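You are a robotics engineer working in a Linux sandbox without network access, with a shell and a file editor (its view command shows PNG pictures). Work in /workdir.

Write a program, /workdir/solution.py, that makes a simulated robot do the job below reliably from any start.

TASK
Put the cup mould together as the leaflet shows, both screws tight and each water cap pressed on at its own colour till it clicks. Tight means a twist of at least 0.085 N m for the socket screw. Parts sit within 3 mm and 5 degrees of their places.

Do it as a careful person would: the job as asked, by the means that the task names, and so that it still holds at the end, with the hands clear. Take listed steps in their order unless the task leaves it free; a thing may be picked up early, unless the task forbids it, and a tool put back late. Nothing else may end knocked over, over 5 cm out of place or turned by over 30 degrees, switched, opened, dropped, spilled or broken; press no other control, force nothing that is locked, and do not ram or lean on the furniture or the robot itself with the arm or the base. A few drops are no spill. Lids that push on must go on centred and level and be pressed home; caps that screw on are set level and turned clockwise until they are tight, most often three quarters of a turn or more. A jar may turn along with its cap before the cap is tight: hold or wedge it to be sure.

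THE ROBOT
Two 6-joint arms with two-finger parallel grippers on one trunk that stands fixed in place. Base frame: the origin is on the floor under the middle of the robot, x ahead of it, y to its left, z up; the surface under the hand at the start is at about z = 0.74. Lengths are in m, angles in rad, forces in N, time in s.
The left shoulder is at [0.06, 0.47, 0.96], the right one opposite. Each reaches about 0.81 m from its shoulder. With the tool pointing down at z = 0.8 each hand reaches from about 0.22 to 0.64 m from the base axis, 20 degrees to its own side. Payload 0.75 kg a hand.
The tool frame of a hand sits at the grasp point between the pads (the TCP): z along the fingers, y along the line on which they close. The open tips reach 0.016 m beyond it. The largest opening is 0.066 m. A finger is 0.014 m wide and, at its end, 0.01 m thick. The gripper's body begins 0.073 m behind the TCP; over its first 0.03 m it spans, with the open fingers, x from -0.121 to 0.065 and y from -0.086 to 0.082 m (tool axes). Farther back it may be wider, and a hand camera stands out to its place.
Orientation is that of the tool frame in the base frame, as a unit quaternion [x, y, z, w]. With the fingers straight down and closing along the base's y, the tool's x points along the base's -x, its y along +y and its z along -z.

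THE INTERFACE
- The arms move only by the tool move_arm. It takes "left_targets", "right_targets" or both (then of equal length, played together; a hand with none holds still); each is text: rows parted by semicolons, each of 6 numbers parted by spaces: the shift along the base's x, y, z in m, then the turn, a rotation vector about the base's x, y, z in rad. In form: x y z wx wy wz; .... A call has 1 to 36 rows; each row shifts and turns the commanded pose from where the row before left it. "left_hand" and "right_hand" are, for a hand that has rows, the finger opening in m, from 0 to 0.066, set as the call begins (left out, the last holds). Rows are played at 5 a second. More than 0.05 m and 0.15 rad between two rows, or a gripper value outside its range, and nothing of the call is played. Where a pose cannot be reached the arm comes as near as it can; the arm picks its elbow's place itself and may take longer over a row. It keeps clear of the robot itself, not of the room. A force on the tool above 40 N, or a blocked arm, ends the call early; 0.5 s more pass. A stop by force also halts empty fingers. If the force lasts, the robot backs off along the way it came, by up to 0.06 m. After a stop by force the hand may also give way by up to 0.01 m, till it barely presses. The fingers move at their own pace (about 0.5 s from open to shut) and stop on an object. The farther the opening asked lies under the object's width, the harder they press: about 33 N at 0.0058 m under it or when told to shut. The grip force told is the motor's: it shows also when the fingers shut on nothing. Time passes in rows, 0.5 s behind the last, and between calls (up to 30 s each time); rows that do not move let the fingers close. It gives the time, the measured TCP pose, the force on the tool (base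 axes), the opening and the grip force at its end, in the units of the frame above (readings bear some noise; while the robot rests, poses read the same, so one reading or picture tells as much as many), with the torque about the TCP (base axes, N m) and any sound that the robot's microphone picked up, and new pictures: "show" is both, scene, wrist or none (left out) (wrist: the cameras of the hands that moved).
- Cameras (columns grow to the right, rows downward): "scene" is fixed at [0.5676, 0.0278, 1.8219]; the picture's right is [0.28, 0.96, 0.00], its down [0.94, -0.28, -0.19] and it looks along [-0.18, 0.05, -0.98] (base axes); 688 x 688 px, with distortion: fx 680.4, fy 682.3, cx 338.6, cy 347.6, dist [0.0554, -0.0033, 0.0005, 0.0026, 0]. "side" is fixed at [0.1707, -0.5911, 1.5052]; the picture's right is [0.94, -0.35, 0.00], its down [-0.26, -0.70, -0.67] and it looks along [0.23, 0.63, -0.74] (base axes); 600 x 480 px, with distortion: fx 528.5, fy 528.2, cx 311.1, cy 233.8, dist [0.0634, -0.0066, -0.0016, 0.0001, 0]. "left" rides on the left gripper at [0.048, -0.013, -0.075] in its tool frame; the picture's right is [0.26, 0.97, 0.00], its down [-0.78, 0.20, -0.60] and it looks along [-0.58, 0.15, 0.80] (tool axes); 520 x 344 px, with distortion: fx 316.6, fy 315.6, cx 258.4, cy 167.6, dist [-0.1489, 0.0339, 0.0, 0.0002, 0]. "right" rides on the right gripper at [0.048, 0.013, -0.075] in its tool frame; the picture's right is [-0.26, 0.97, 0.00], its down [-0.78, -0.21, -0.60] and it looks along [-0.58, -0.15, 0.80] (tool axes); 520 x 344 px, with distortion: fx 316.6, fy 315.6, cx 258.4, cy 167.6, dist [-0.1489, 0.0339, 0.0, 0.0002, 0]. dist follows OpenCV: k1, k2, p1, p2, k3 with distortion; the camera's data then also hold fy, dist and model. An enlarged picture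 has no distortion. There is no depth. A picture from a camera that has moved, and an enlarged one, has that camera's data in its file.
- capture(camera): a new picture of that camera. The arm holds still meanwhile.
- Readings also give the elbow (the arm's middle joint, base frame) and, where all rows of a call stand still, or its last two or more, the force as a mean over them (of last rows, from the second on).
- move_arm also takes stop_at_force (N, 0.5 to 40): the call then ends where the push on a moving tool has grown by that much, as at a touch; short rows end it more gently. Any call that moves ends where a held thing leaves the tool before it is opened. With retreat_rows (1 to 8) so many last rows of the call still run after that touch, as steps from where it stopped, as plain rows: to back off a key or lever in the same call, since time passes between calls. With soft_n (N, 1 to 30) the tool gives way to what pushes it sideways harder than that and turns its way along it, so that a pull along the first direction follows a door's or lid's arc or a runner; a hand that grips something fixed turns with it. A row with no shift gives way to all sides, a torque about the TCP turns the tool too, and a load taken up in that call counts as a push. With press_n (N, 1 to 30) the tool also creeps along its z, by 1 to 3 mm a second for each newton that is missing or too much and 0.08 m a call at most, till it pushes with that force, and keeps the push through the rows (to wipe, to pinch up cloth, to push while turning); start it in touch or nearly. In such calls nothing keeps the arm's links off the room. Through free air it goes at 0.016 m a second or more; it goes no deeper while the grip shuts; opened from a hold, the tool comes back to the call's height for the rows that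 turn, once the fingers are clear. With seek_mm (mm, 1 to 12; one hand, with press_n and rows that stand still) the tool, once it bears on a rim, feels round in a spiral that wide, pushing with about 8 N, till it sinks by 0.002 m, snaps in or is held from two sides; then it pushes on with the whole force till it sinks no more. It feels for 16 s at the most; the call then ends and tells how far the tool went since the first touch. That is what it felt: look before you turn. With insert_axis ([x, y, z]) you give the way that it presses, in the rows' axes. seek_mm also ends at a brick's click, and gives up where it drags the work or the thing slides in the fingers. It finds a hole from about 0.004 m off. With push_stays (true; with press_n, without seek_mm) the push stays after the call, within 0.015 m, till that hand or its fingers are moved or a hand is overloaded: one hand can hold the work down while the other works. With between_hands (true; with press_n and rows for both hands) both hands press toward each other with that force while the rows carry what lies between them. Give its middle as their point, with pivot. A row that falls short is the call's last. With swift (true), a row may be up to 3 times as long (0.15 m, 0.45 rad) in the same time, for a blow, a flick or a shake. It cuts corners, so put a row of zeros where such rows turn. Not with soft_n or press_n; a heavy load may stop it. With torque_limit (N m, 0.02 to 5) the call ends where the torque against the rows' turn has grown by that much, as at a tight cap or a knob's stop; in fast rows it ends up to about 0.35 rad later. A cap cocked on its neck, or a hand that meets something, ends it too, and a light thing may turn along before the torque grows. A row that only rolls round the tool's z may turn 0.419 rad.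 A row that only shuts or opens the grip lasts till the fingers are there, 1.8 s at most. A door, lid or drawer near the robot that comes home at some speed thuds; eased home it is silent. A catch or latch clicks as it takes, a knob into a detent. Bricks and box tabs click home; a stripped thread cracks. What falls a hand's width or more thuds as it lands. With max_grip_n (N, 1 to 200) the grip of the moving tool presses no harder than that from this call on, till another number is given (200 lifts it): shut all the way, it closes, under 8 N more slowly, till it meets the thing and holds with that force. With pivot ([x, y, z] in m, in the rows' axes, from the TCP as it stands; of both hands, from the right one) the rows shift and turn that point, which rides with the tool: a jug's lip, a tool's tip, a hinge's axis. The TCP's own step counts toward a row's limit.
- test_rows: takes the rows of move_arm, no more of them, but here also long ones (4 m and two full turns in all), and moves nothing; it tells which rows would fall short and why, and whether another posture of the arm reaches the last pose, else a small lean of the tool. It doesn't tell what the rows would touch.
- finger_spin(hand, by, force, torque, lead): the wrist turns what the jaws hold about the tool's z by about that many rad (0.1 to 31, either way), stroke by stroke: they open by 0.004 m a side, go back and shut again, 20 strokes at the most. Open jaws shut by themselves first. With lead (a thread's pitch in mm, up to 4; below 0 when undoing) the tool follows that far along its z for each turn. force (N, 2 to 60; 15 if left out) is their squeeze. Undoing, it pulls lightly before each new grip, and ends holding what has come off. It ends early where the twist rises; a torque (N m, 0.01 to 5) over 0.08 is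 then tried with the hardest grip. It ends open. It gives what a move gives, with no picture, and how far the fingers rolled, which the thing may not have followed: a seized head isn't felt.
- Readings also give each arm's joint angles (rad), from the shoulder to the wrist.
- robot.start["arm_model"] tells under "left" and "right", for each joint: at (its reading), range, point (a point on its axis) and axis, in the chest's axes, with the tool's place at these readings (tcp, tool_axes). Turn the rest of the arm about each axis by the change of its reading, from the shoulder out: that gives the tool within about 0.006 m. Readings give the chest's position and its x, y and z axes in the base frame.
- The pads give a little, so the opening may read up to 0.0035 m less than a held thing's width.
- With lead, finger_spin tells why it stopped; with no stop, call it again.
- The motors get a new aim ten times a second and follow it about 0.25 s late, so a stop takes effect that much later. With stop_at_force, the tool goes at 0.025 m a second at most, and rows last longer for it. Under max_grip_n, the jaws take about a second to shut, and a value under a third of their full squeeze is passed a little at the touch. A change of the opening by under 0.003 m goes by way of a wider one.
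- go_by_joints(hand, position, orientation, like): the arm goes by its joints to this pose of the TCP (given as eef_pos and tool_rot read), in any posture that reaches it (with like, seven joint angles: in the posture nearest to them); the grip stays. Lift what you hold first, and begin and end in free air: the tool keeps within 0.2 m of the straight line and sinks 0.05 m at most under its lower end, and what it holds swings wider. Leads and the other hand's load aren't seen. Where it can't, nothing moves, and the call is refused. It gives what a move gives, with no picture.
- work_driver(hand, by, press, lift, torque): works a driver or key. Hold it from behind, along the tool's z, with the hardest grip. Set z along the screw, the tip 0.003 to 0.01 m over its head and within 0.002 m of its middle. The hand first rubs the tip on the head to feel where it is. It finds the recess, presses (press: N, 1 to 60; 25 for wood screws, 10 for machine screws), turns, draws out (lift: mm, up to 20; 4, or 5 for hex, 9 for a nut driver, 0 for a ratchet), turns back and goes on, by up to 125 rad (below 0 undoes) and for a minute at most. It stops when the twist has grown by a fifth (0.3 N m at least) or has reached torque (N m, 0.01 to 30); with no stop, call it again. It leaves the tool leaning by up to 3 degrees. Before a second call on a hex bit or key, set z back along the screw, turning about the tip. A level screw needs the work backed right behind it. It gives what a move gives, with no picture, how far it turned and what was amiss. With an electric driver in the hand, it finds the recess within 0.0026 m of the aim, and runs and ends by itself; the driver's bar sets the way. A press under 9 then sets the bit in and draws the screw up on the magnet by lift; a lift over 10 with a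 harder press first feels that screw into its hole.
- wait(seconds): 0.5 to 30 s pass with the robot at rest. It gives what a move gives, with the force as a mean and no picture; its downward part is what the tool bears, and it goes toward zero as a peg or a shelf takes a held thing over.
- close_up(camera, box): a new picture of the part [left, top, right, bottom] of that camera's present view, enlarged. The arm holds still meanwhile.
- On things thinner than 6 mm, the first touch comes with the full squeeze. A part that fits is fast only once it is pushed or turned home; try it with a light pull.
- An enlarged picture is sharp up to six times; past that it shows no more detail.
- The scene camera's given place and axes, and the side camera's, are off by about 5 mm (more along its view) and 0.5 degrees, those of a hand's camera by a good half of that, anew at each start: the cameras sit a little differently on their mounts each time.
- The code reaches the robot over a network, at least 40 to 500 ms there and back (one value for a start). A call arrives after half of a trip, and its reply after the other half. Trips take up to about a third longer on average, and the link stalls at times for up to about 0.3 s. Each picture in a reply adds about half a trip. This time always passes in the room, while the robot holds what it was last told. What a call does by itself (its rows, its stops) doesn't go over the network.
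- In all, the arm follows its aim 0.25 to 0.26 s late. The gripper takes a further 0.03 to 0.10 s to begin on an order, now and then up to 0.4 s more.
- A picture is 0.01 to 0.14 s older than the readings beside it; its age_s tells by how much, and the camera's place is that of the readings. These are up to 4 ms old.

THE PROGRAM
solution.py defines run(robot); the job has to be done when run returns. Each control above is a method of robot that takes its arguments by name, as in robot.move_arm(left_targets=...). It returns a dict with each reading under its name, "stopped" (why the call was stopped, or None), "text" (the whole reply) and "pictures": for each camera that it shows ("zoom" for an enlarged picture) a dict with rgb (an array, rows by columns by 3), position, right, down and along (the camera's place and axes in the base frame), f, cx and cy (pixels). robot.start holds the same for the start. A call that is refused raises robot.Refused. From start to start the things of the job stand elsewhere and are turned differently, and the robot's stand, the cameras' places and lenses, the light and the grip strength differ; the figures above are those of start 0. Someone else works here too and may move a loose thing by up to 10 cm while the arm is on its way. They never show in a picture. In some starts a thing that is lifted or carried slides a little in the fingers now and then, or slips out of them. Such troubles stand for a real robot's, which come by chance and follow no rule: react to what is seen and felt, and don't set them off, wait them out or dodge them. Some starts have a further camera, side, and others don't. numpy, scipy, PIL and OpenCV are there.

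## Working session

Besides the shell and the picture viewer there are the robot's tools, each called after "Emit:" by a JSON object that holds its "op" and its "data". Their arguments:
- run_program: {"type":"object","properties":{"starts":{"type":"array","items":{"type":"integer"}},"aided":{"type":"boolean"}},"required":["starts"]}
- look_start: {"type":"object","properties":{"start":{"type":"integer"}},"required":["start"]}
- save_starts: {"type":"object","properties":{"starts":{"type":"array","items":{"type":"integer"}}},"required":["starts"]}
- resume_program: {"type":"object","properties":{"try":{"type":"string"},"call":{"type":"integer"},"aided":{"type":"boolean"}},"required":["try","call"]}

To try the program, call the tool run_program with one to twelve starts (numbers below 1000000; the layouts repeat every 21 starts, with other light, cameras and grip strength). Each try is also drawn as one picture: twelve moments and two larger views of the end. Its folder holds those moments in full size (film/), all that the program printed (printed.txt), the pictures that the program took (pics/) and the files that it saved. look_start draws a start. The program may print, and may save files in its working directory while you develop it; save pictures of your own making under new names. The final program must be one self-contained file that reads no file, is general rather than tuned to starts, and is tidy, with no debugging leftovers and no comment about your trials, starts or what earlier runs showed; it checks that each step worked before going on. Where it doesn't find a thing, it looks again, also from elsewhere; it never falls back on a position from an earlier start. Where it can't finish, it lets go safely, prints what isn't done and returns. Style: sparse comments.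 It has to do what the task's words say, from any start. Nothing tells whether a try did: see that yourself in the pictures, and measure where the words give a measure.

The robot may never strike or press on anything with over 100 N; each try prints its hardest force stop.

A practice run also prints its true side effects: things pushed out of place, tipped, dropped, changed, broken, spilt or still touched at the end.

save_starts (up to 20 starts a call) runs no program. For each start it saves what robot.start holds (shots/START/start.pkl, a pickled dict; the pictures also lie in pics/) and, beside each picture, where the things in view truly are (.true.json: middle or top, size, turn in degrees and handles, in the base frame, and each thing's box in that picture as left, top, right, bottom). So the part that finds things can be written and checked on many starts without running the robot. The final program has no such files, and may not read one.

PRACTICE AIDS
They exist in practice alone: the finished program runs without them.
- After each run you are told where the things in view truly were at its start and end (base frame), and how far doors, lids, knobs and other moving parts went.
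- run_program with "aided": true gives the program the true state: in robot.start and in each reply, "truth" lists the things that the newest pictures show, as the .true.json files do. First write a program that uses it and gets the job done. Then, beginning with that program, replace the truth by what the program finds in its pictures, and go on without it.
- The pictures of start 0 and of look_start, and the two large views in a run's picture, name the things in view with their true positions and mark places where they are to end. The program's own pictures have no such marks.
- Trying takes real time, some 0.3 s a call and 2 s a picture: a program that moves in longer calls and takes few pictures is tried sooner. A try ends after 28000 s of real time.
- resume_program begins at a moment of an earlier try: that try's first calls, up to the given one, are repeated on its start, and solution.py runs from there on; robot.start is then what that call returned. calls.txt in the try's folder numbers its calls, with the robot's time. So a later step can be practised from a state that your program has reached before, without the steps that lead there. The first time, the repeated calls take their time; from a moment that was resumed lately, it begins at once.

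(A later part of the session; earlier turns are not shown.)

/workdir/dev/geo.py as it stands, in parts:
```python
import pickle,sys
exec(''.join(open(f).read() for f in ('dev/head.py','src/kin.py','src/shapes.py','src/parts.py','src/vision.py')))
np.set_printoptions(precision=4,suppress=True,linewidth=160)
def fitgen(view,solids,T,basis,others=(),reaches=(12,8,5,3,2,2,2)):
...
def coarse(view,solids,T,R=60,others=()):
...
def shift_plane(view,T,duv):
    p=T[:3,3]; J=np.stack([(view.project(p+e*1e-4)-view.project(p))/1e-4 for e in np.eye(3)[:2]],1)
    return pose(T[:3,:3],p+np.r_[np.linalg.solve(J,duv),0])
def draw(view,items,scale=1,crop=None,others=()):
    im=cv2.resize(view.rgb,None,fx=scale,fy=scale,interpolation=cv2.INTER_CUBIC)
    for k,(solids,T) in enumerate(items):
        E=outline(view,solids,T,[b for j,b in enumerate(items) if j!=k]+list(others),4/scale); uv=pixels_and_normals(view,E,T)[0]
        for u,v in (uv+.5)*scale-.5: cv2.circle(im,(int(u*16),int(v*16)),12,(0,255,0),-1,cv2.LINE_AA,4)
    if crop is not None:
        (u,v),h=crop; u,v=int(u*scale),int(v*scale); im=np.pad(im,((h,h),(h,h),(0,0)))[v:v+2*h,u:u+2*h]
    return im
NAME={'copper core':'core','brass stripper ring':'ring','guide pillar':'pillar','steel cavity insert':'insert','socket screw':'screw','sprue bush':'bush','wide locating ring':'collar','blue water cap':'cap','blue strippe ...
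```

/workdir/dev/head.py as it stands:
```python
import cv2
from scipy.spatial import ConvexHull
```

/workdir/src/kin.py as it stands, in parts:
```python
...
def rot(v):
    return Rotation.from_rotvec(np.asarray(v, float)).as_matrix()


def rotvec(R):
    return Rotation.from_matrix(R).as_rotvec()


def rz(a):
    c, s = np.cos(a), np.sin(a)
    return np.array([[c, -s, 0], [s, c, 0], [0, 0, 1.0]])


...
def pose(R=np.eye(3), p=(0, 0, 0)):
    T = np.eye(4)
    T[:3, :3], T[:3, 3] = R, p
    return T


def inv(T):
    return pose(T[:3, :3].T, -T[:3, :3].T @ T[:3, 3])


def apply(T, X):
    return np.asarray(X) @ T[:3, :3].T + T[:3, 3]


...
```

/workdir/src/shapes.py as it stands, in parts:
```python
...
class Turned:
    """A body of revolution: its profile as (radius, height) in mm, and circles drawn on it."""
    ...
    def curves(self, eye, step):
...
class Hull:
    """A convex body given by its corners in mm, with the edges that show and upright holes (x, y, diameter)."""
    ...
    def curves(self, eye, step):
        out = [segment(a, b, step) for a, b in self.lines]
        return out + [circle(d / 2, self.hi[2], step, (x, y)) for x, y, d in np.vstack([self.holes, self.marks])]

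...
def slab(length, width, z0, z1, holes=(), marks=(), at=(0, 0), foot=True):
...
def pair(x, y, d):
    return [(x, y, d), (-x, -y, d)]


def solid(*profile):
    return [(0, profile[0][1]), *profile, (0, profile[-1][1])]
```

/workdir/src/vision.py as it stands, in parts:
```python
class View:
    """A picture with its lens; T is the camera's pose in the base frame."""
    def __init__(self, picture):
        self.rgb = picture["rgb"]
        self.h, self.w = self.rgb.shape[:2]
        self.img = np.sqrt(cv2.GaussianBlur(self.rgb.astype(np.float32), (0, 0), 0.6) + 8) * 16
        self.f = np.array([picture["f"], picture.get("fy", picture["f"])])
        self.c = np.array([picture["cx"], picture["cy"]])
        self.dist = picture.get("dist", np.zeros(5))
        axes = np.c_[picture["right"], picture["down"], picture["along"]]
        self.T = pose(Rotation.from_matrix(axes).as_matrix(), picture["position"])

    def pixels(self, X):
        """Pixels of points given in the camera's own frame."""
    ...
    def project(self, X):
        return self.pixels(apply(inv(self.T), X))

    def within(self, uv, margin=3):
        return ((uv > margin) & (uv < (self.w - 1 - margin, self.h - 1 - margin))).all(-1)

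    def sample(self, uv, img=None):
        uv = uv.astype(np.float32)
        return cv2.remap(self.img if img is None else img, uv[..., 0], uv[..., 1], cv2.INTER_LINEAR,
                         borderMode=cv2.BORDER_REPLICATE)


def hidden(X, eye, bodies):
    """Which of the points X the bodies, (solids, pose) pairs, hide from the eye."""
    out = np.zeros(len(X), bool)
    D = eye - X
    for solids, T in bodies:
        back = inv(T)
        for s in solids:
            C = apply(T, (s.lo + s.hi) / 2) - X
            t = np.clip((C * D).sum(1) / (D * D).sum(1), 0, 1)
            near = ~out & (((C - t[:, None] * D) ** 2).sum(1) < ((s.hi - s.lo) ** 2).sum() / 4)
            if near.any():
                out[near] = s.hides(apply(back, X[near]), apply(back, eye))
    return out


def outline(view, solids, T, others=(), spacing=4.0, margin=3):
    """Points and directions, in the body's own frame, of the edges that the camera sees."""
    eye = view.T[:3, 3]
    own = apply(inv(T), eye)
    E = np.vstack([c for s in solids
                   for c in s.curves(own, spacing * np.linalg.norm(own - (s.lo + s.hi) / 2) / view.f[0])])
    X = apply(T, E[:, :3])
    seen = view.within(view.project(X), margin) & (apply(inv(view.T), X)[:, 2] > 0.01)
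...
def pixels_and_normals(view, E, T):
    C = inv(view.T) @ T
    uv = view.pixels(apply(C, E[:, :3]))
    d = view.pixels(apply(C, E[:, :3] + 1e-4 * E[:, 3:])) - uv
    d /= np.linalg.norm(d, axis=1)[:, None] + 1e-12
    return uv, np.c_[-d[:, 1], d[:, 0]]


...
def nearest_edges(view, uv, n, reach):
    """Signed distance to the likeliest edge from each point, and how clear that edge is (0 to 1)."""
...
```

View /workdir/my/z.png

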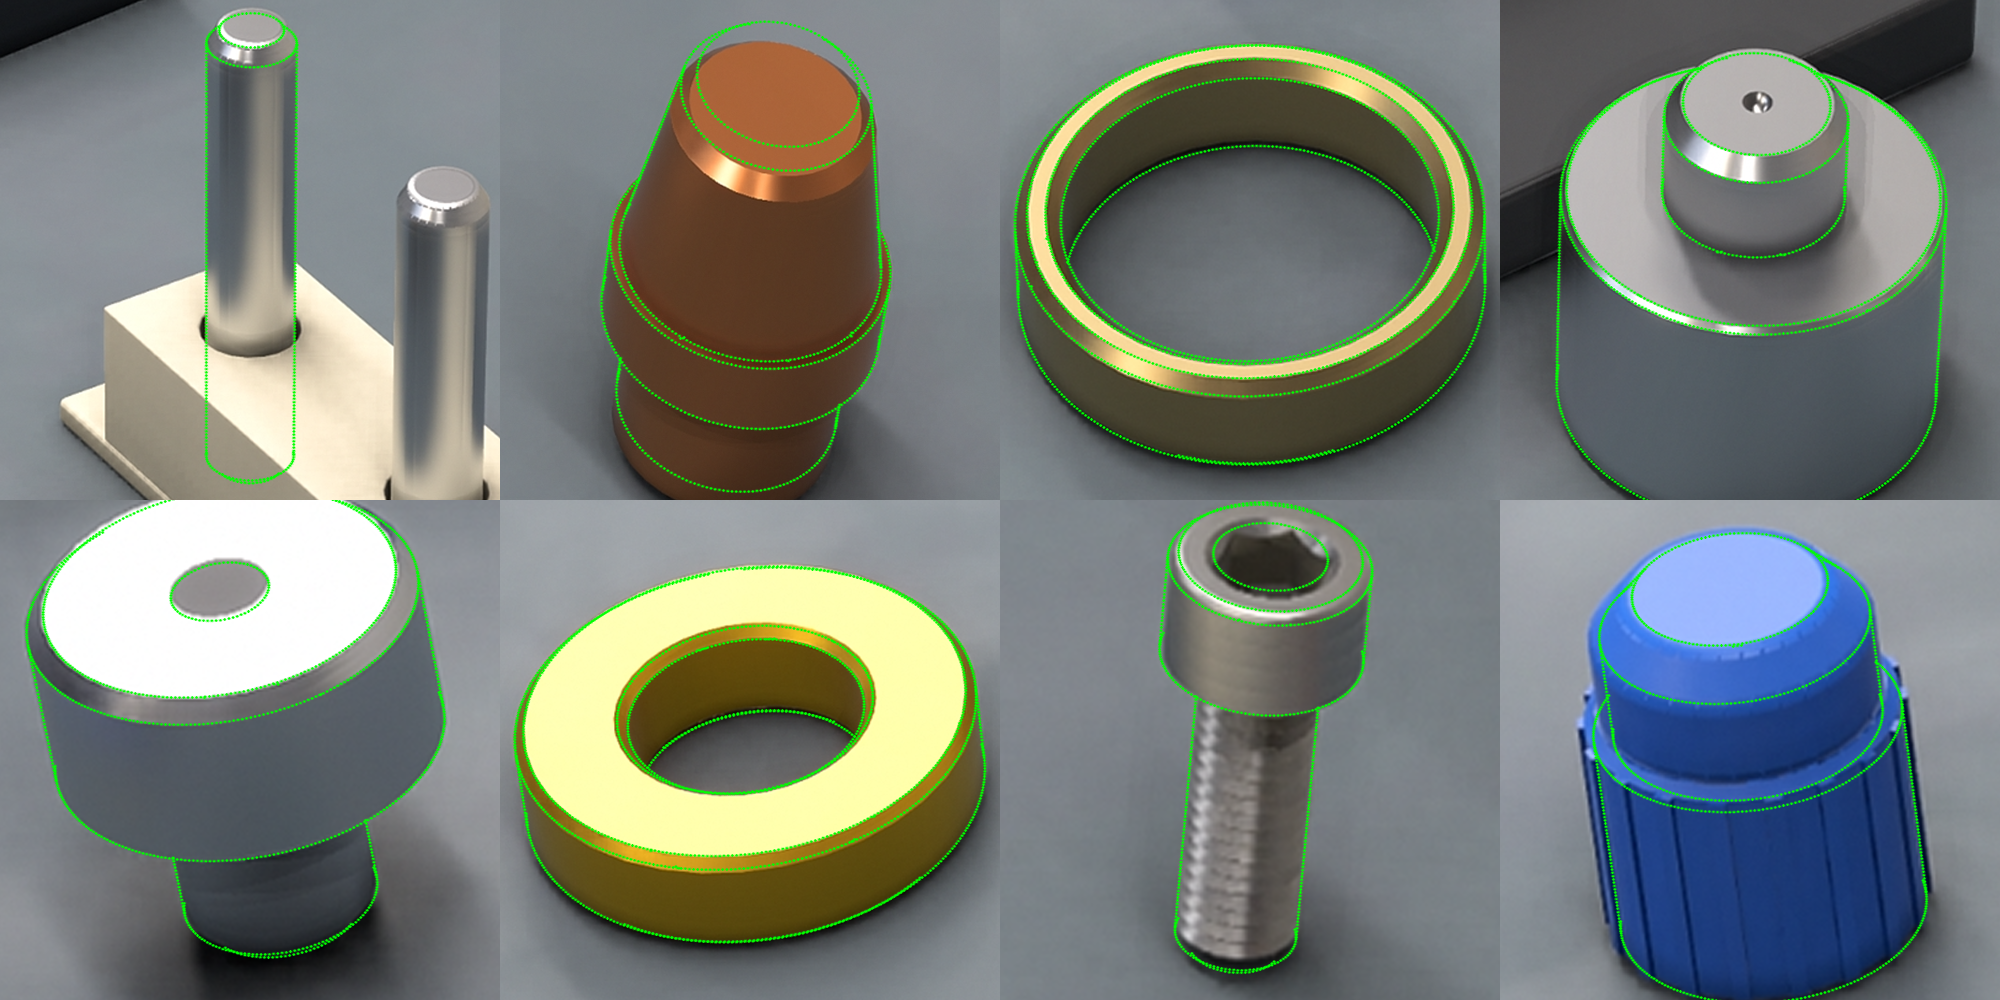

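```bash
cd /workdir; cat >> dev/geo.py <<'E'
def dimfit(build,p0,obs,prior=1.0,reaches=(10,8,6,5,4,3,3,2,2),verbose=True):
    """obs: list of [view,T,sigma6,others]"""
    names=list(p0); x=np.array([p0[k] for k in names],float); x0=x.copy(); T0=[o[1].copy() for o in obs]
    acc=[np.zeros(6) for o in obs]
    for reach in reaches:
        rows=[];res=[];ws=[]
        for k,o in enumerate(obs):
            view,T,sig=o[:3]; others=o[3] if len(o)>3 else []
            own=apply(inv(T),view.T[:3,3]); S=build(**dict(zip(names,x)))
            steps=[3*np.linalg.norm(own-(s.lo+s.hi)/2)/view.f[0] for s in S]
            def allc(x): return np.vstack([c for s,st in zip(build(**dict(zip(names,x))),steps) for c in s.curves(own,st)])
            E=allc(x); X=apply(T,E[:,:3]); seen=view.within(view.project(X))&~hidden(X,view.T[:3,3],[(S,T),*others])
            E=E[seen]; uv,n=pixels_and_normals(view,E,T); d,w=nearest_edges(view,uv,n,reach)
            J=np.zeros((len(E),len(x)+6*len(obs)))
            for i in range(len(x)):
                for eps in (1e-4,-1e-4):
                    xx=x.copy(); xx[i]+=eps; E2=allc(xx)
                    if len(E2)==len(seen): break
                J[:,i]=((pixels_and_normals(view,E2[seen],T)[0]-uv)*n).sum(1)/eps
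            for b in range(6):
                e=np.eye(6)[b]*1e-6
                J[:,len(x)+6*k+b]=((pixels_and_normals(view,E,pose(rot(e[3:])@T[:3,:3],T[:3,3]+e[:3]))[0]-uv)*n).sum(1)/1e-6
            rows.append(J);res.append(d);ws.append(w)
        J=np.vstack(rows);d=np.concatenate(res);w=np.concatenate(ws)
        sig=np.r_[np.ones(len(x))*prior,np.concatenate([o[2] for o in obs])]; off=np.r_[x-x0,np.concatenate(acc)]
        u=np.zeros(J.shape[1])
        for it in range(6):
            ww=w/(1+((d-J@u)/(reach/4))**2)
            H=(J*ww[:,None]).T@J+np.diag(1/sig**2); u=np.linalg.solve(H,J.T@(ww*d)-off/sig**2)
        x=x+u[:len(x)]
        for k,o in enumerate(obs):
            e=u[len(x)+6*k:][:6]; acc[k]+=e; o[1]=pose(rot(e[3:])@o[1][:3,:3],o[1][:3,3]+e[:3])
    sd=np.sqrt(np.diag(np.linalg.inv(H)))
    if verbose: print(' '.join(f'{k}={v:.2f}({s:.2f})' for k,v,s in zip(names,x,sd)),'rms',np.sqrt((ww*(d-J@u)**2).sum()/ww.sum()).round(2))
    return dict(zip(names,x))
SIG=np.array([.02,.02,.006,.01,.01,.05])
E
cat > dev/g2.py <<'E'
exec(open('dev/geo.py').read())
z12=pickle.load(open('runs/003_start12/zooms.pkl','rb')); z9=pickle.load(open('runs/004_start9/zooms.pkl','rb'))
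def base(a,b,h,d1,d2,L,W,cy,nx,ny,nd,nr,nh):
    return [slab(180, b, 12, h, pair(72, 0, d1) + pair(30, 0, d2), foot=False),
             slab(L, W, 0, 12, marks=[(s * nx, ny, nd) for s in (1, -1)],at=(0,cy), foot=False),
             *[Turned(solid((nr, 12), (nr, nh-1), (nr-1, nh)), at=(s * nx, ny, 0)) for s in (1, -1)]]
p0=dict(a=180,b=64,h=32,d1=12.4,d2=24.4,L=268,W=116,cy=0,nx=112,ny=-36,nd=34,nr=4,nh=28)
S=base(**p0); obs=[]
for z,y in ((z12,-.015),(z9,.035)):
    for (i,n),(c,p) in z.items():
        if n.startswith('base'):
            v=View(p); T=pose(rz(-np.pi/2),[.46,y,.74]); T=shift_plane(v,T,coarse(v,S[:1],T,100)); T=fitgen(v,S[:1],T,(0,1,5)); obs.append([v,T,SIG])
import json
p=json.load(open('runs/002_start4/pics/005_zoom.json')); p={k:np.array(v) if isinstance(v,list) else v for k,v in p.items()}; p['rgb']=cv2.imread('runs/002_start4/pics/005_zoom.png')[...,::-1].copy()
v=View(p); T=pose(rz(-np.pi/2),[.46,-.015,.74]); T=shift_plane(v,T,coarse(v,S[:1],T,100)); T=fitgen(v,S[:1],T,(0,1,5)); obs.append([v,T,SIG])
p=dimfit(base,p0,obs,3,(14,12,10,8,6,5,4,3,3,2,2)); S=base(**p)
for o in obs: print(o[1][:3,3],np.degrees(rotvec(o[1][:3,:3])))
cv2.imwrite('my/z.png',np.hstack([draw(o[0],[(S,o[1])]) for o in (obs[0],obs[2],obs[4])])[...,::-1])
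def run(kind,build,p0,prior=1,reaches=(10,8,6,5,4,3,3,2,2)):
    obs=[]
    for z,yaws in ((z12,(73,-79,-85)),(z9,(-91,-90,-169))):
        for (i,n),(c,p) in z.items():
            if NAME.get(n)==kind:
                v=View(p); S=build(**p0); T=pose(rz(np.radians(yaws[i]) if i<3 else 0),[c[0],c[1],.744 if kind=='pillar' else .74])
                T=shift_plane(v,T,coarse(v,S,T,130)); obs.append([v,T,np.array([.02,.02,.005,.008,.008,.05 if i<3 else 1e-4])])
    print(kind,end=' '); return dimfit(build,p0,obs,prior,reaches),obs
run('stripper',lambda a,b,x:[slab(170,52,0,10,pair(x,0,a)+pair(30,0,b))],dict(a=13.6,b=39.6,x=72))
run('cavity',lambda a,b,c,x,y,m:[slab(170,52,0,28,pair(72,0,a)+pair(30,0,b)+pair(x,y,c),pair(72,0,m))],dict(a=13,b=38.6,c=6,x=57,y=17,m=19))
run('runner',lambda a,b,c,x,y,m:[slab(170,52,0,14,pair(72,0,a)+pair(30,0,b)+pair(x,y,c)+[(0,0,m)])],dict(a=12.8,b=19.4,c=6.8,x=57,y=17,m=12.6))
run('core',lambda c,r,z1,z2,r2,r3,z3,r4:[Turned(solid((r-c,0),(r,c),(r,z1),(15,z1),(15,z2),(r2,z2),(r3,z3),(r4,54)))],dict(c=1.5,r=12,z1=20,z2=30,r2=14,r3=10.5,z3=52,r4=8.7))
run('ring',lambda c,r,ci:[Turned([(r+ci,0),(19-c,0),(19,c),(19,10-c),(19-c,10),(r+ci,10),(r,10-ci),(r,ci),(r+ci,0)])],dict(c=1,r=15.3,ci=1.2))
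run('collar',lambda c,r,ci:[Turned([(r+ci,0),(24-c,0),(24,c),(24,12-c),(24-c,12),(r+ci,12),(r,12-ci),(r,ci),(r+ci,0)])],dict(c=1,r=12.3,ci=1.2))
run('insert',lambda c,ct,h,r,cn,cz:[Turned(solid((19-c,0),(19,c),(19,h-ct),(19-ct,h),(r,h),(r,40-cz),(r-cn,40)))],dict(c=1.5,ct=.6,h=28,r=9,cn=1.8,cz=2))
run('bush',lambda c,r,h,ct,m:[Turned(solid((r-c,0),(r,c),(r,h),(12,h),(12,25.5-ct),(12-ct,25.5)),[(m,25.5)])],dict(c=1.2,r=6,h=13.5,ct=1.2,m=3))
run('cap',lambda a,h,b,h2,c,H:[Turned(solid((a,0),(a,h),(b,h),(b,h2),(c,H)))],dict(a=10.8,h=17,b=9.6,h2=24,c=6.5,H=27))
E
python3 dev/g2.py
```

```text
a=180.00(3.00) b=64.04(0.03) h=31.71(0.04) d1=12.24(0.04) d2=24.16(0.03) L=267.40(0.07) W=114.37(0.04) cy=-0.32(0.03) nx=111.93(0.03) ny=-35.91(0.03) nd=34.00(0.03) nr=4.42(0.02) nh=27.62(0.09) rms 0.19
[ 0.473  -0.0181  0.7467] [  0.4515   0.162  -90.1194]
[0.4551 0.0354 0.7391] [ -0.1273   0.513  -89.8061]
[0.4553 0.0355 0.7393] [ -0.0541   0.459  -89.8037]
[0.4552 0.0356 0.7392] [  0.0112   0.4988 -89.8209]
[ 0.4531 -0.0027  0.744 ] [  1.1429   0.0082 -89.7895]
stripper a=13.48(0.08) b=39.79(0.05) x=72.20(0.06) rms 0.27
cavity a=12.80(0.06) b=38.23(0.04) c=5.71(0.09) x=56.95(0.07) y=16.98(0.07) m=19.28(0.06) rms 0.18
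runner a=12.71(0.07) b=19.27(0.05) c=6.69(0.09) x=57.09(0.07) y=17.00(0.07) m=12.32(0.10) rms 0.18
core c=1.11(0.07) r=11.93(0.02) z1=19.87(0.05) z2=29.90(0.03) r2=14.01(0.01) r3=10.80(0.01) z3=51.94(0.03) r4=9.02(0.01) rms 0.27
ring c=1.08(0.01) r=15.39(0.01) ci=1.09(0.01) rms 0.3
collar c=1.16(0.01) r=12.37(0.01) ci=1.16(0.01) rms 0.23
insert c=1.37(0.05) ct=0.53(0.01) h=27.73(0.03) r=8.98(0.01) cn=1.48(0.01) cz=2.05(0.03) rms 0.28
bush c=1.05(0.09) r=5.99(0.04) h=13.49(0.05) ct=1.17(0.02) m=2.92(0.04) rms 0.23
cap a=10.94(0.04) h=17.56(0.11) b=9.53(0.04) h2=23.58(0.13) c=6.45(0.03) H=27.05(0.13) rms 0.39
```

View /workdir/my/z.png

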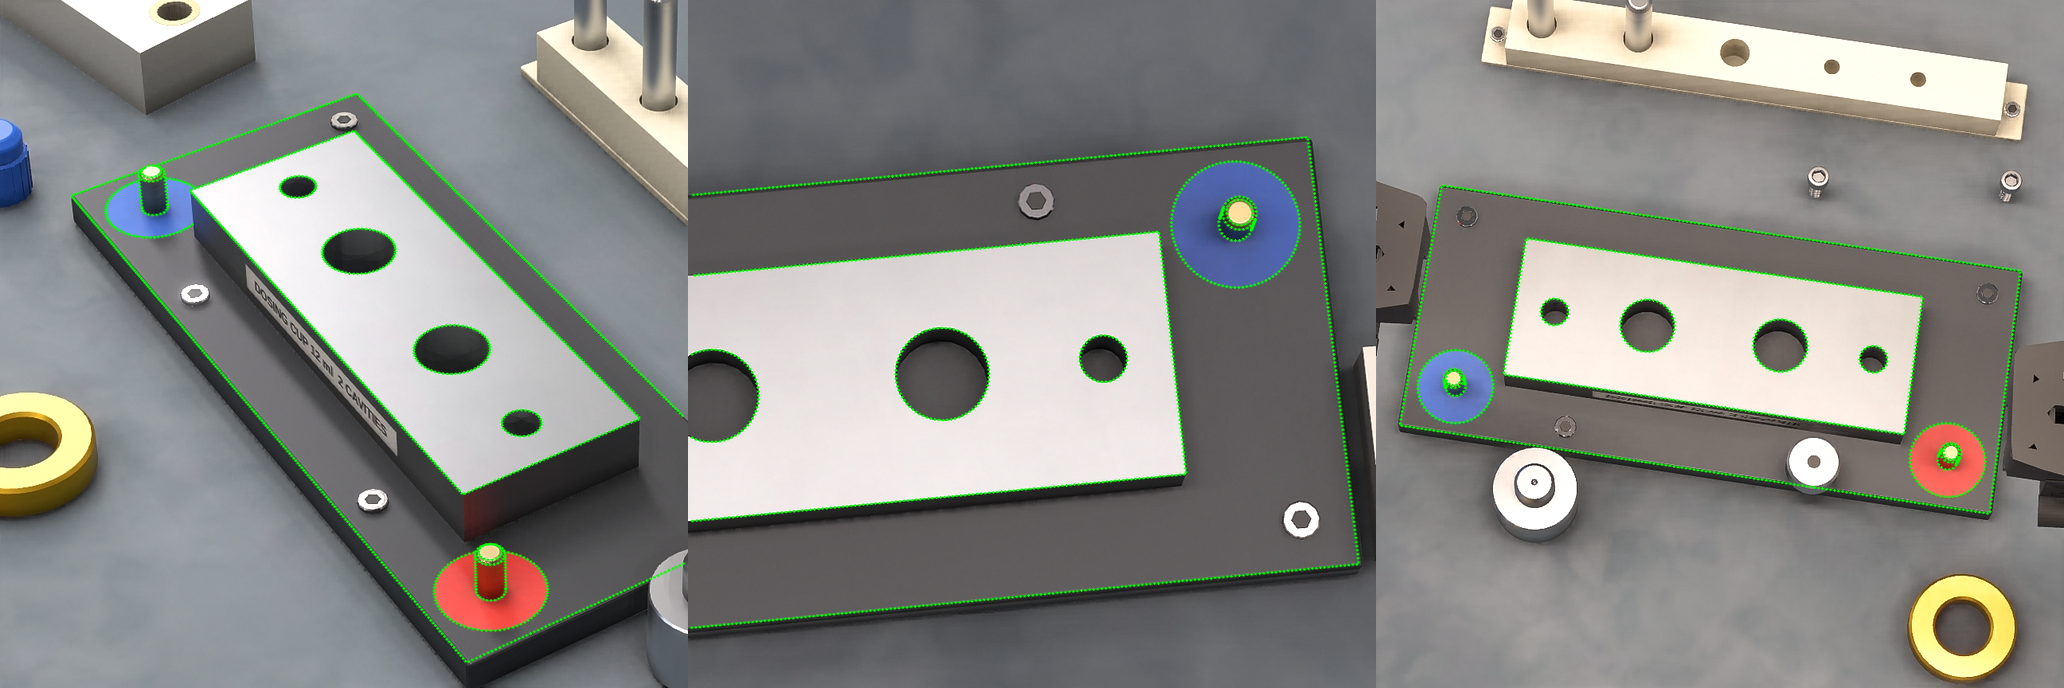

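```bash
cd /workdir; cat > dev/g3.py <<'E'
exec(open('dev/geo.py').read())
z=pickle.load(open('runs/005_start9/grip.pkl','rb'))
ims=[]
for k in (('right',0.066),('right',0.04),('right',0.04,'z'),('right',0.0,'z')):
    r=z[k]; p=list(r['pictures'].values())[0]
    im=(255*(p['rgb']/255.)**0.55).astype(np.uint8)
    print(k,r['right_gripper_width'])
    ims.append(cv2.resize(im[:344],None,fx=2,fy=2,interpolation=cv2.INTER_CUBIC))
cv2.imwrite('my/z.png',np.vstack([np.hstack(ims[:2]),np.hstack(ims[2:])])[...,::-1])
E
python3 dev/g3.py
```

```text
('right', 0.066) 0.0659
('right', 0.04) 0.04Traceback (most recent call last):
  File "/workdir/dev/g3.py", line 7, in <module>
    print(k,r['right_gripper_width'])
            ~^^^^^^^^^^^^^^^^^^^^^^^
KeyError: 'right_gripper_width'
```

View /workdir/my/z.png

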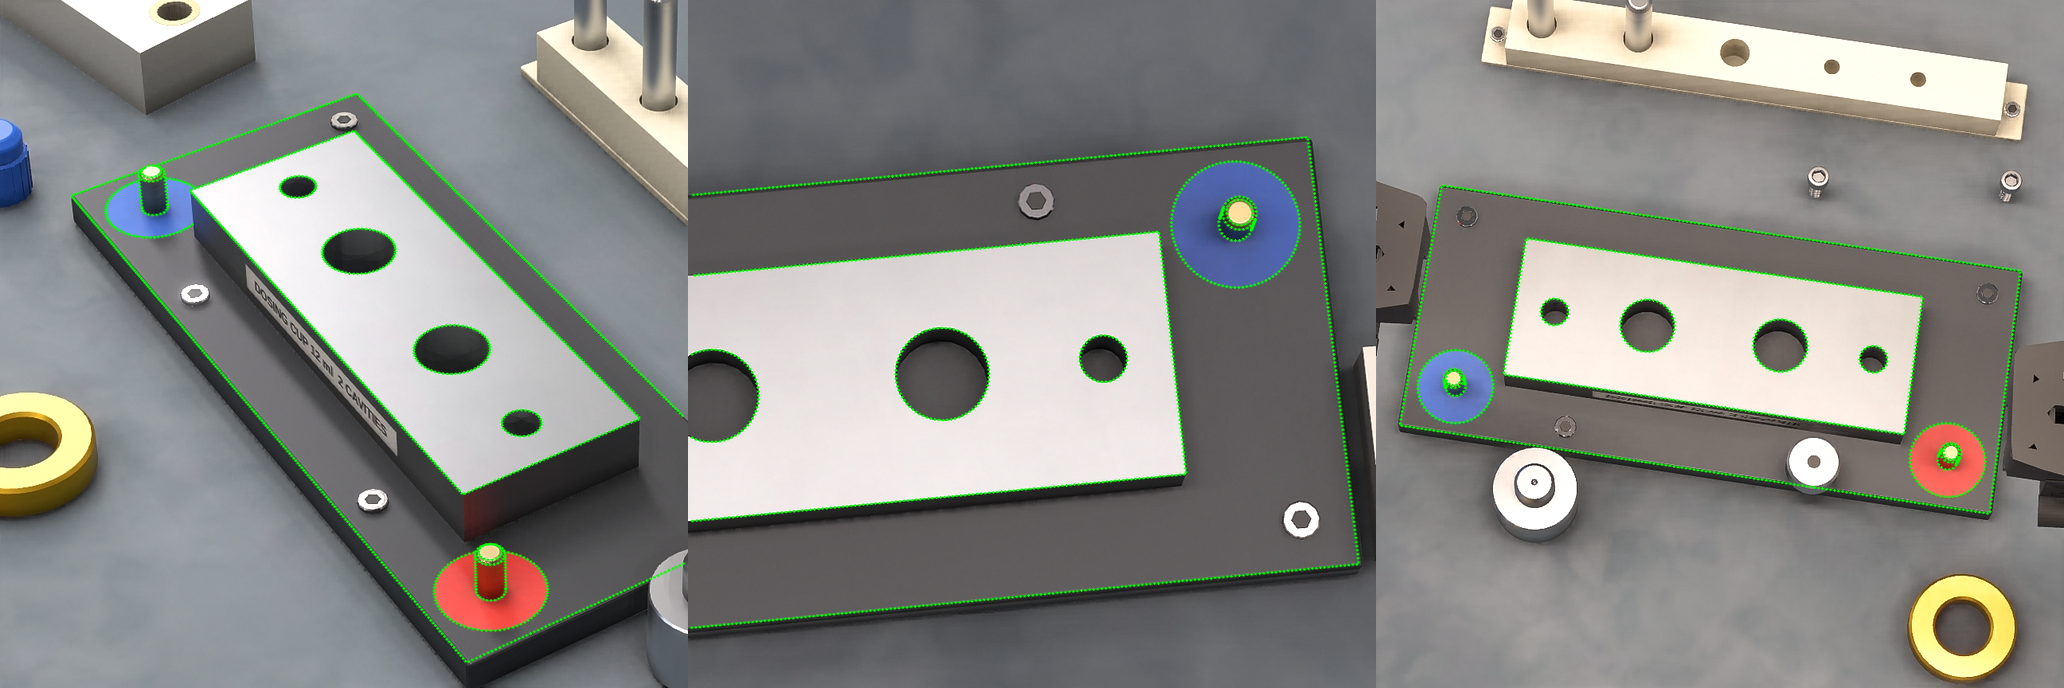

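```bash
cd /workdir; cat > dev/g3.py <<'E'
exec(open('dev/geo.py').read())
z=pickle.load(open('runs/005_start9/grip.pkl','rb'))
def fingers(w,a,zt,yi,yo,b,yi1,yo1):
    out=[]
    for s in (1,-1):
        def c(x,y,z): return (x,s*(w/2+y),z)
        tip=[c(a,yi,zt),c(-a,yi,zt),c(-a,yo,zt),c(a,yo,zt)]; mid=[c(b,yi1,-40),c(-b,yi1,-40),c(-b,yo1,-40),c(b,yo1,-40)]
        lines=list(zip(tip,mid))+[(tip[i-1],tip[i]) for i in range(4)]
        out.append(Hull(tip+mid,lines))
    return out
def toolT(r,side): return pose(Rotation.from_quat(r[side+'_tool_rot']).as_matrix(),r[side+'_eef_pos'])
p0=dict(a=5.5,zt=16,yi=0,yo=2,b=25,yi1=3,yo1=21)
ims=[]
for k in (('right',0.066),('right',0.04),('right',0.04,'z'),('right',0.015)):
    r=z[k[:2]]; p=dict(list(z[k]['pictures'].values())[0]); v=View(p)
    v.rgb=(255*(p['rgb']/255.)**0.55).astype(np.uint8)[:344]
    T=toolT(r,'right'); print((inv(T)@v.T)[:3].round(4).tolist())
    ims.append(draw(v,[(fingers(r['right_gripper_width']*1000,**p0),T)],1.8))
if __name__=='__main__': cv2.imwrite('my/z.png',np.vstack([np.hstack(ims[:2]),np.hstack(ims[2:])])[...,::-1])
E
python3 dev/g3.py
```

```text
[[-0.2548, -0.7759, -0.5772, 0.0482], [0.967, -0.2043, -0.1522, 0.0126], [0.0002, -0.5969, 0.8023, -0.0745]]
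[[-0.255, -0.7763, -0.5765, 0.0483], [0.9669, -0.204, -0.153, 0.0129], [0.0012, -0.5964, 0.8027, -0.0744]]
[[-0.255, -0.7764, -0.5764, 0.0483], [0.9669, -0.204, -0.153, 0.0129], [0.0012, -0.5964, 0.8027, -0.0744]]
[[-0.2549, -0.7756, -0.5774, 0.0483], [0.967, -0.204, -0.1529, 0.0126], [0.0008, -0.5973, 0.802, -0.0745]]
```

View /workdir/my/z.png

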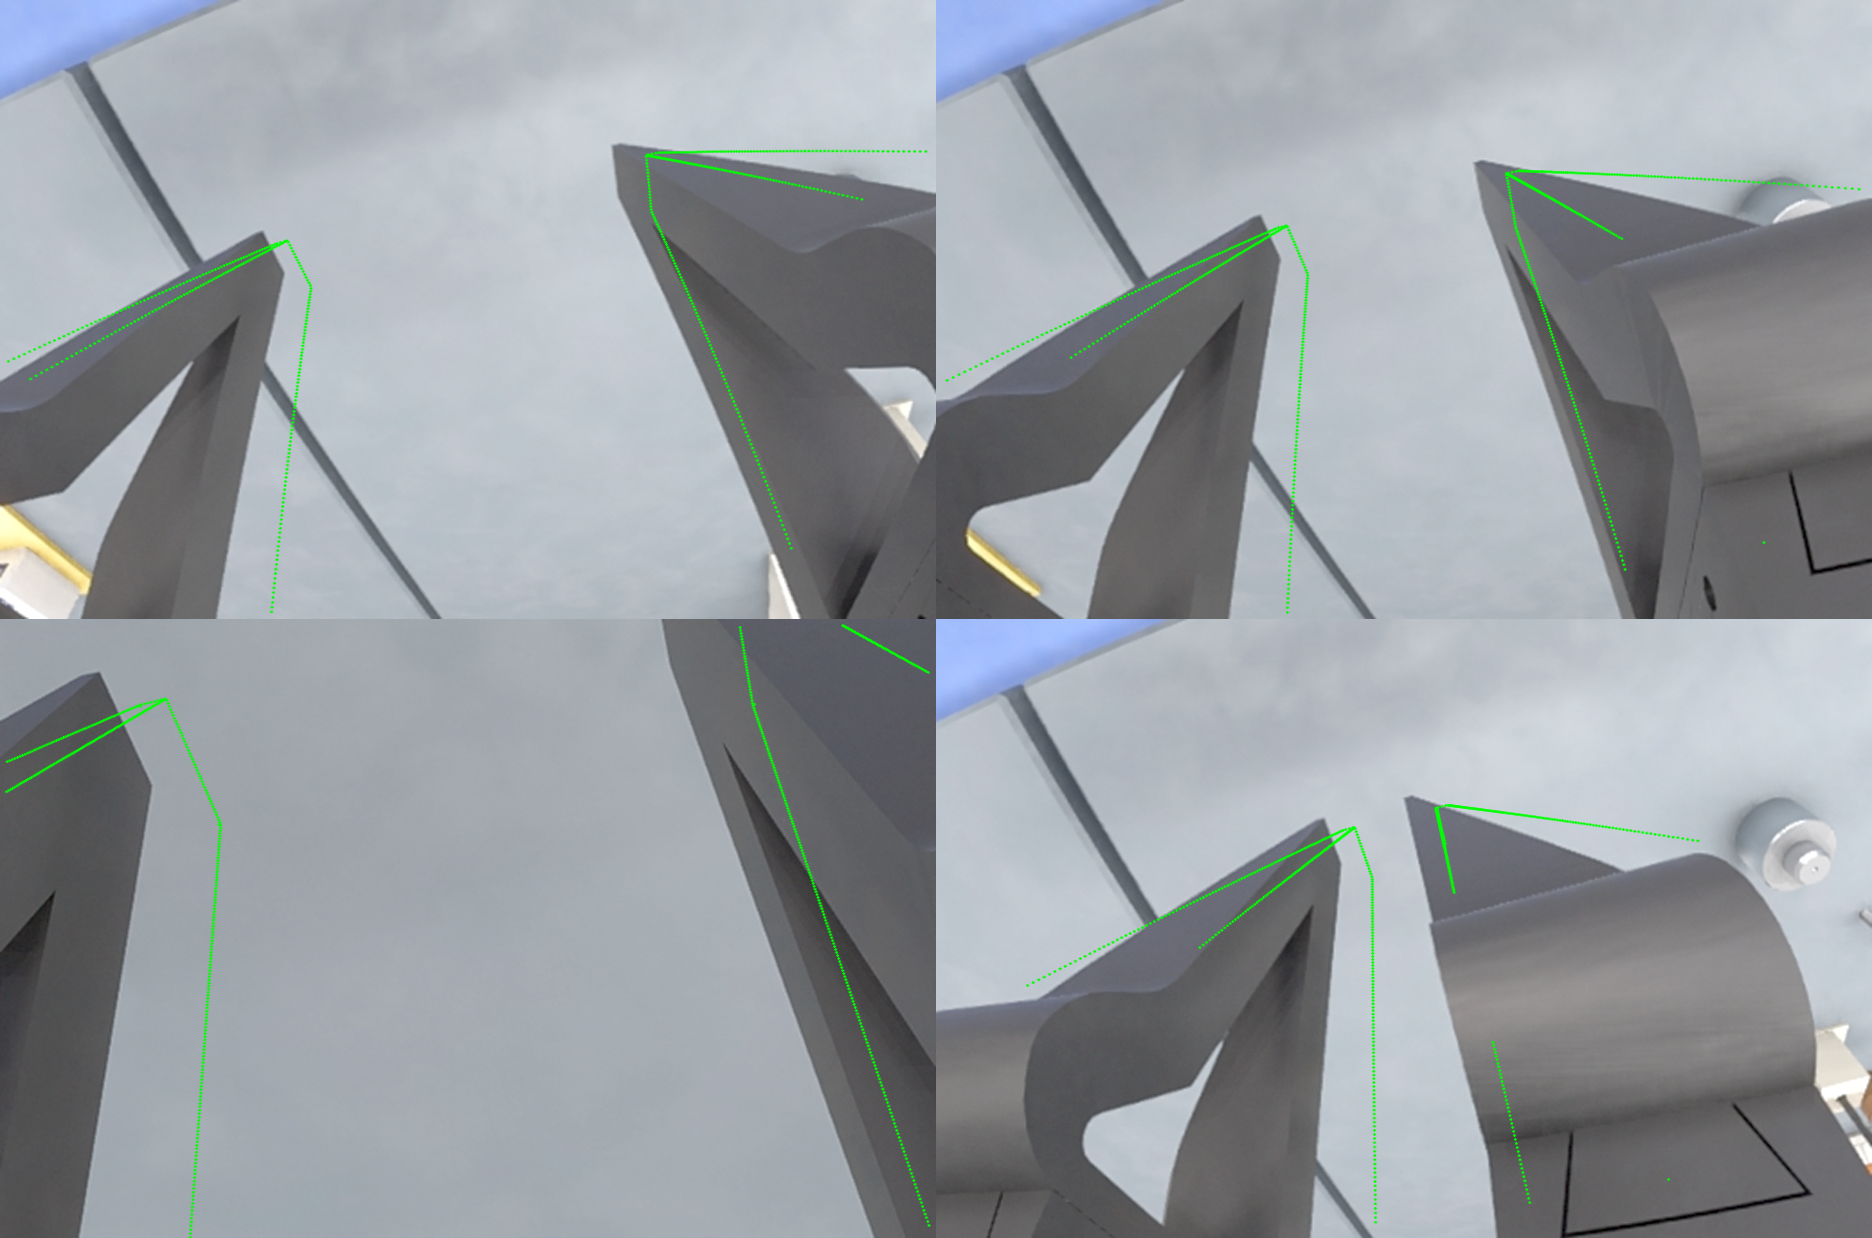

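```bash
cd /workdir; python3 - <<'E'
s=open('src/vision.py').read()
s=s.replace('''                         borderMode=cv2.BORDER_REPLICATE)
''','''                         borderMode=cv2.BORDER_REPLICATE)

    def ridges(self, slack):
        """Per edge direction, how clear an edge lies within about slack pixels."""
        if slack not in self.cache:
            self.cache[slack] = ridge_maps(self.img, slack)
        return self.cache[slack]


def ridge_maps(img, slack):
    gx, gy = cv2.Sobel(img, -1, 1, 0) / 8, cv2.Sobel(img, -1, 0, 1) / 8
    xx, xy, yy = (gx * gx).sum(2), (gx * gy).sum(2), (gy * gy).sum(2)
    disc = cv2.getStructuringElement(cv2.MORPH_ELLIPSE, (2 * (slack // 2) + 1,) * 2)
    maps = []
    for a in np.arange(8) * np.pi / 8:
        c, s = np.float32(np.cos(a)), np.float32(np.sin(a))
        across = np.maximum(xx * c * c + 2 * xy * c * s + yy * s * s, 0)
        g = np.maximum(np.sqrt(across) - 2 * np.sqrt(np.maximum(xx + yy - across, 0)) - 0.7, 0)
        maps.append(cv2.GaussianBlur(cv2.dilate(g / (g + 4), disc), (0, 0), 0.3 + 0.4 * slack))
    return np.array(maps)


def direction_bins(n):
    return np.round(np.arctan2(n[..., 1], n[..., 0]) * 8 / np.pi).astype(int) % 8
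''')
s=s.replace('''picture["position"])
''','''picture["position"])
        self.cache = {}
''')
s+='''def shift_scores(view, E, T, shifts, slack):
    """How well the outline lies on edges for each of the shifts (base axes)."""
    bins = direction_bins(pixels_and_normals(view, E, T)[1])
    X, maps = apply(inv(view.T) @ T, E[:, :3]), view.ridges(slack)
    scores = []
    for part in np.array_split(shifts @ view.T[:3, :3], 1 + len(shifts) * len(E) // 300000):
        uv = view.pixels((X + part[:, None]).astype(np.float32))
        u, v = np.clip(uv + 0.5, 0, (view.w - 1, view.h - 1)).astype(int).transpose(2, 0, 1)
        scores.append((maps[bins, v, u] * view.within(uv, 0)).mean(1))
    return np.concatenate(scores)


def grid(*axes):
    """All combinations of offsets; each axis is (direction, half range, step)."""
    values = [np.arange(-int(half / step), int(half / step) + 1) * step for _, half, step in axes]
    return np.stack(np.meshgrid(*values), -1).reshape(-1, len(axes)) @ np.array([a[0] for a in axes])


'''
open('src/vision.py','w').write(s)
E
cat > dev/g3.py <<'E'
exec(open('dev/geo.py').read())
z=pickle.load(open('runs/005_start9/grip.pkl','rb'))
def fingers(w,a,zt,yi,yo,b,yi1,yo1,zv,bv):
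    out=[]
    for s in (1,-1):
        def c(x,y,z): return np.array((x,s*(w/2+y),z))
        tip=[c(a,yi,zt),c(-a,yi,zt),c(-a,yo,zt),c(a,yo,zt)]; mid=[c(b,yi1,-40),c(-b,yi1,-40),c(-b,yo1,-40),c(b,yo1,-40)]
        lines=[(t,t+(m-t)*k) for t,m,k in zip(tip,mid,(.6,1,.1,.5))]+[(tip[i-1],tip[i]) for i in (1,)]
        apex=c(0,yi+(yi1-yi)*(zt-zv)/(zt+40),zv)
        lines+=[(apex,apex+(c(x*bv,yi1,-40)-apex)*k) for x,k in ((1,.5),(-1,.5))]
        out.append(Hull(tip+mid,lines))
    return out
def toolT(r,side): return pose(Rotation.from_quat(r[side+'_tool_rot']).as_matrix(),r[side+'_eef_pos'])
p0=dict(a=5.,zt=16,yi=0,yo=2,b=22,yi1=2,yo1=19,zv=2,bv=15)
if __name__=='__main__':
  obs=[]
  for i in range(20):
    s=pickle.load(open(f'shots/{i}/start.pkl','rb'))
    for side in ('left','right'):
        v=View(s['pictures'][side]); v.T=inv(toolT(s,side))@v.T; obs.append([v,np.eye(4),np.array([.003]*3+[.005]*3)])
        if i<4: print(side,v.T[:3,3],v.f,v.c,v.dist,v.w,v.h)
  for rnd in range(2):
    S=fingers(66,**p0)
    for o in obs:
        v=o[0]; E=outline(v,S,np.eye(4)); G=grid(*[(e,.009,.001) for e in np.eye(3)]); sc=shift_scores(v,E,np.eye(4),G,3); o[1]=pose(p=G[sc.argmax()])
    print(np.array([o[1][:3,3]*1000 for o in obs]).std(0),np.array([o[1][:3,3]*1000 for o in obs]).mean(0))
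    p0=dimfit(lambda **p:fingers(66,**p),p0,obs,2,(8,6,5,4,3,3,2,2))
  X=np.array([np.r_[o[1][:3,3]*1000,np.degrees(rotvec(o[1][:3,:3]))] for o in obs]); print(X.mean(0),X.std(0),np.abs(X).max(0))
  S=fingers(66,**p0)
  ims=[]
  for o in obs[:6]: o[0].rgb=(255*(o[0].rgb/255.)**0.55).astype(np.uint8); ims.append(draw(o[0],[(S,o[1])],1.25))
  cv2.imwrite('my/z.png',np.vstack([np.hstack(ims[:3]),np.hstack(ims[3:])])[...,::-1])
E
time python3 dev/g3.py
```

```text
left [ 0.0485 -0.0127 -0.0744] [316.6 315.6] [258.4 167.6] [-0.1489  0.0339  0.      0.0002  0.    ] 520 344
right [ 0.0479  0.013  -0.0749] [316.6 315.6] [258.4 167.6] [-0.1489  0.0339  0.      0.0002  0.    ] 520 344
left [ 0.0484 -0.0125 -0.0743] [316.6 315.6] [258.4 167.6] [-0.1489  0.0339  0.      0.0002  0.    ] 520 344
right [ 0.048   0.0128 -0.0748] [316.6 315.6] [258.4 167.6] [-0.1489  0.0339  0.      0.0002  0.    ] 520 344
left [ 0.048  -0.0126 -0.0743] [316.6 315.6] [258.4 167.6] [-0.1489  0.0339  0.      0.0002  0.    ] 520 344
right [ 0.0481  0.0125 -0.0745] [316.6 315.6] [258.4 167.6] [-0.1489  0.0339  0.      0.0002  0.    ] 520 344
left [ 0.0484 -0.0131 -0.0741] [316.6 315.6] [258.4 167.6] [-0.1489  0.0339  0.      0.0002  0.    ] 520 344
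right [ 0.048   0.0131 -0.0748] [316.6 315.6] [258.4 167.6] [-0.1489  0.0339  0.      0.0002  0.    ] 520 344
[1.9462 2.2067 2.9537] [ 5.25  -0.075 -4.025]
a=5.06(0.05) zt=18.53(0.82) yi=-0.46(0.28) yo=-0.60(0.28) b=22.45(0.28) yi1=3.40(0.33) yo1=5.32(0.37) zv=2.82(0.72) bv=12.81(0.24) rms 0.29
[1.9556 2.1656 2.6257] [ 5.025 -0.1   -4.425]
a=5.04(0.05) zt=19.54(0.82) yi=-0.32(0.28) yo=-0.40(0.28) b=22.78(0.28) yi1=3.65(0.33) yo1=4.87(0.36) zv=-4.26(0.66) bv=16.86(0.34) rms 0.3
[ 4.8401 -0.0797 -4.6569  0.0359 -0.0219  0.0476] [1.9491 2.1078 2.6016 0.3629 0.1729 0.5947] [8.5088 4.9738 9.6572 0.657  0.4328 0.9262]
real	0m47.873s
user	0m49.145s
sys	0m5.839s
```

View /workdir/my/z.png

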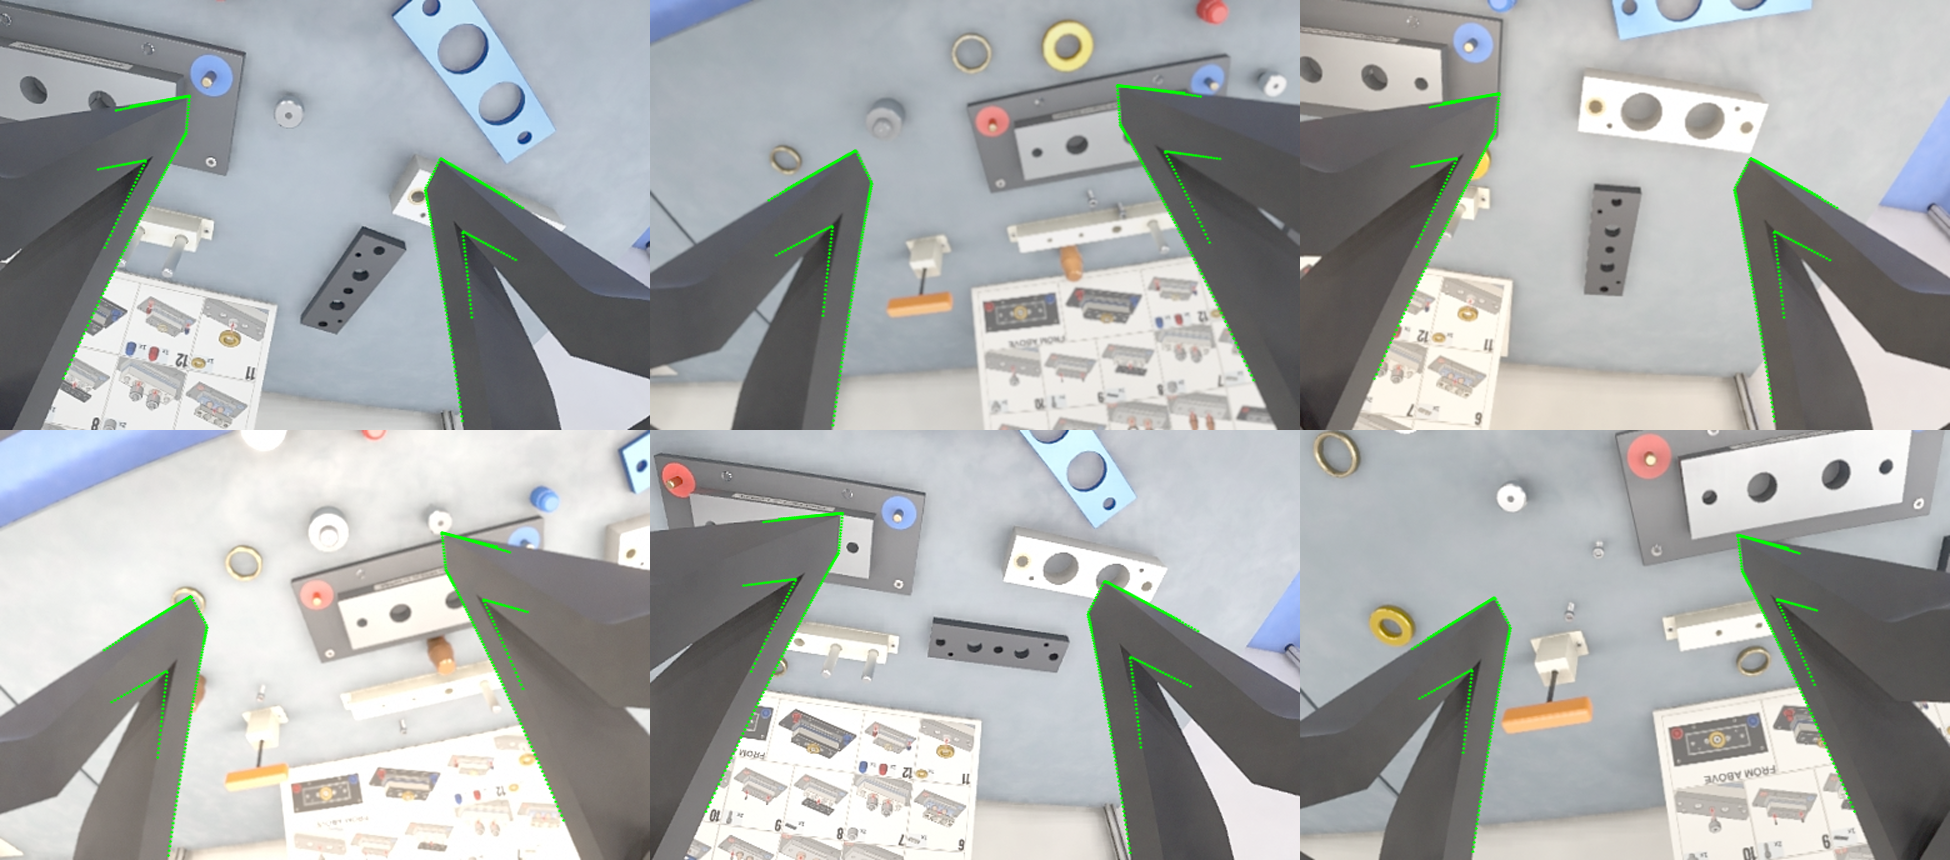

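```bash
cd /workdir; cat > dev/g4.py <<'E'
exec(open('dev/geo.py').read())
from scipy.optimize import least_squares
z=pickle.load(open('runs/005_start9/grip.pkl','rb'))
def toolT(r,side): return pose(Rotation.from_quat(r[side+'_tool_rot']).as_matrix(),r[side+'_eef_pos'])
r=z[('right',0.066)]; v=View(r['pictures']['right']); v.T=inv(toolT(r,'right'))@v.T
W={k:z[('right',k)]['right_gripper_width'] for k in (0.066,0.04,0.015,0.0)}; print(W)
pts={'near':[(.066,-1,263,231),(.066,1,612,146),(.04,-1,324,215),(.04,1,538,163),(.015,-1,388,200),(.015,1,468,178)],
'far':[(.066,-1,284,273),(.066,1,618,196),(.04,-1,344,259),(.04,1,545,210),(.015,-1,404,244)],
'apex':[(.066,-1,240,315),(.066,1,652,226),(.04,-1,308,299),(.04,1,570,246),(.015,-1,377,285)],
'knee_in':[(.066,1,800,252),(.04,1,645,283),(.04,-1,130,390),(.015,-1,228,371),(.066,-1,28,410)],
'vcorner':[(.066,-1,66,491),(.04,-1,155,481),(.015,-1,256,466),(.066,1,845,368),(.04,1,668,400)],
}
for n,L in pts.items():
    def f(x): return np.concatenate([v.project(np.array([x[0],x[3]+s*(W[w]/2+x[1]),x[2]]))-((np.array([a,b])+.5)/1.8-.5) for w,s,a,b in L])
    o=least_squares(f,[0,0,0,0]); print(n,o.x*1000,np.abs(o.fun).max())
E
python3 dev/g4.py
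```

```text
{0.066: 0.0659, 0.04: 0.04, 0.015: 0.0148, 0.0: 0.0}
near [ 7.133   0.1432 19.0222 -5.2109] 0.6348243527639852
far [-2.3483 -0.1071 18.3737 -5.28  ] 0.884502260375541
apex [ 0.3835  2.1037  1.646  -5.368 ] 1.5896763407338028
knee_in [ 19.0948   5.2354 -36.8465  -5.0827] 3.4096883312136583
vcorner [ 11.6613   4.8707 -42.8446  -3.9639] 6.575769894229495
```

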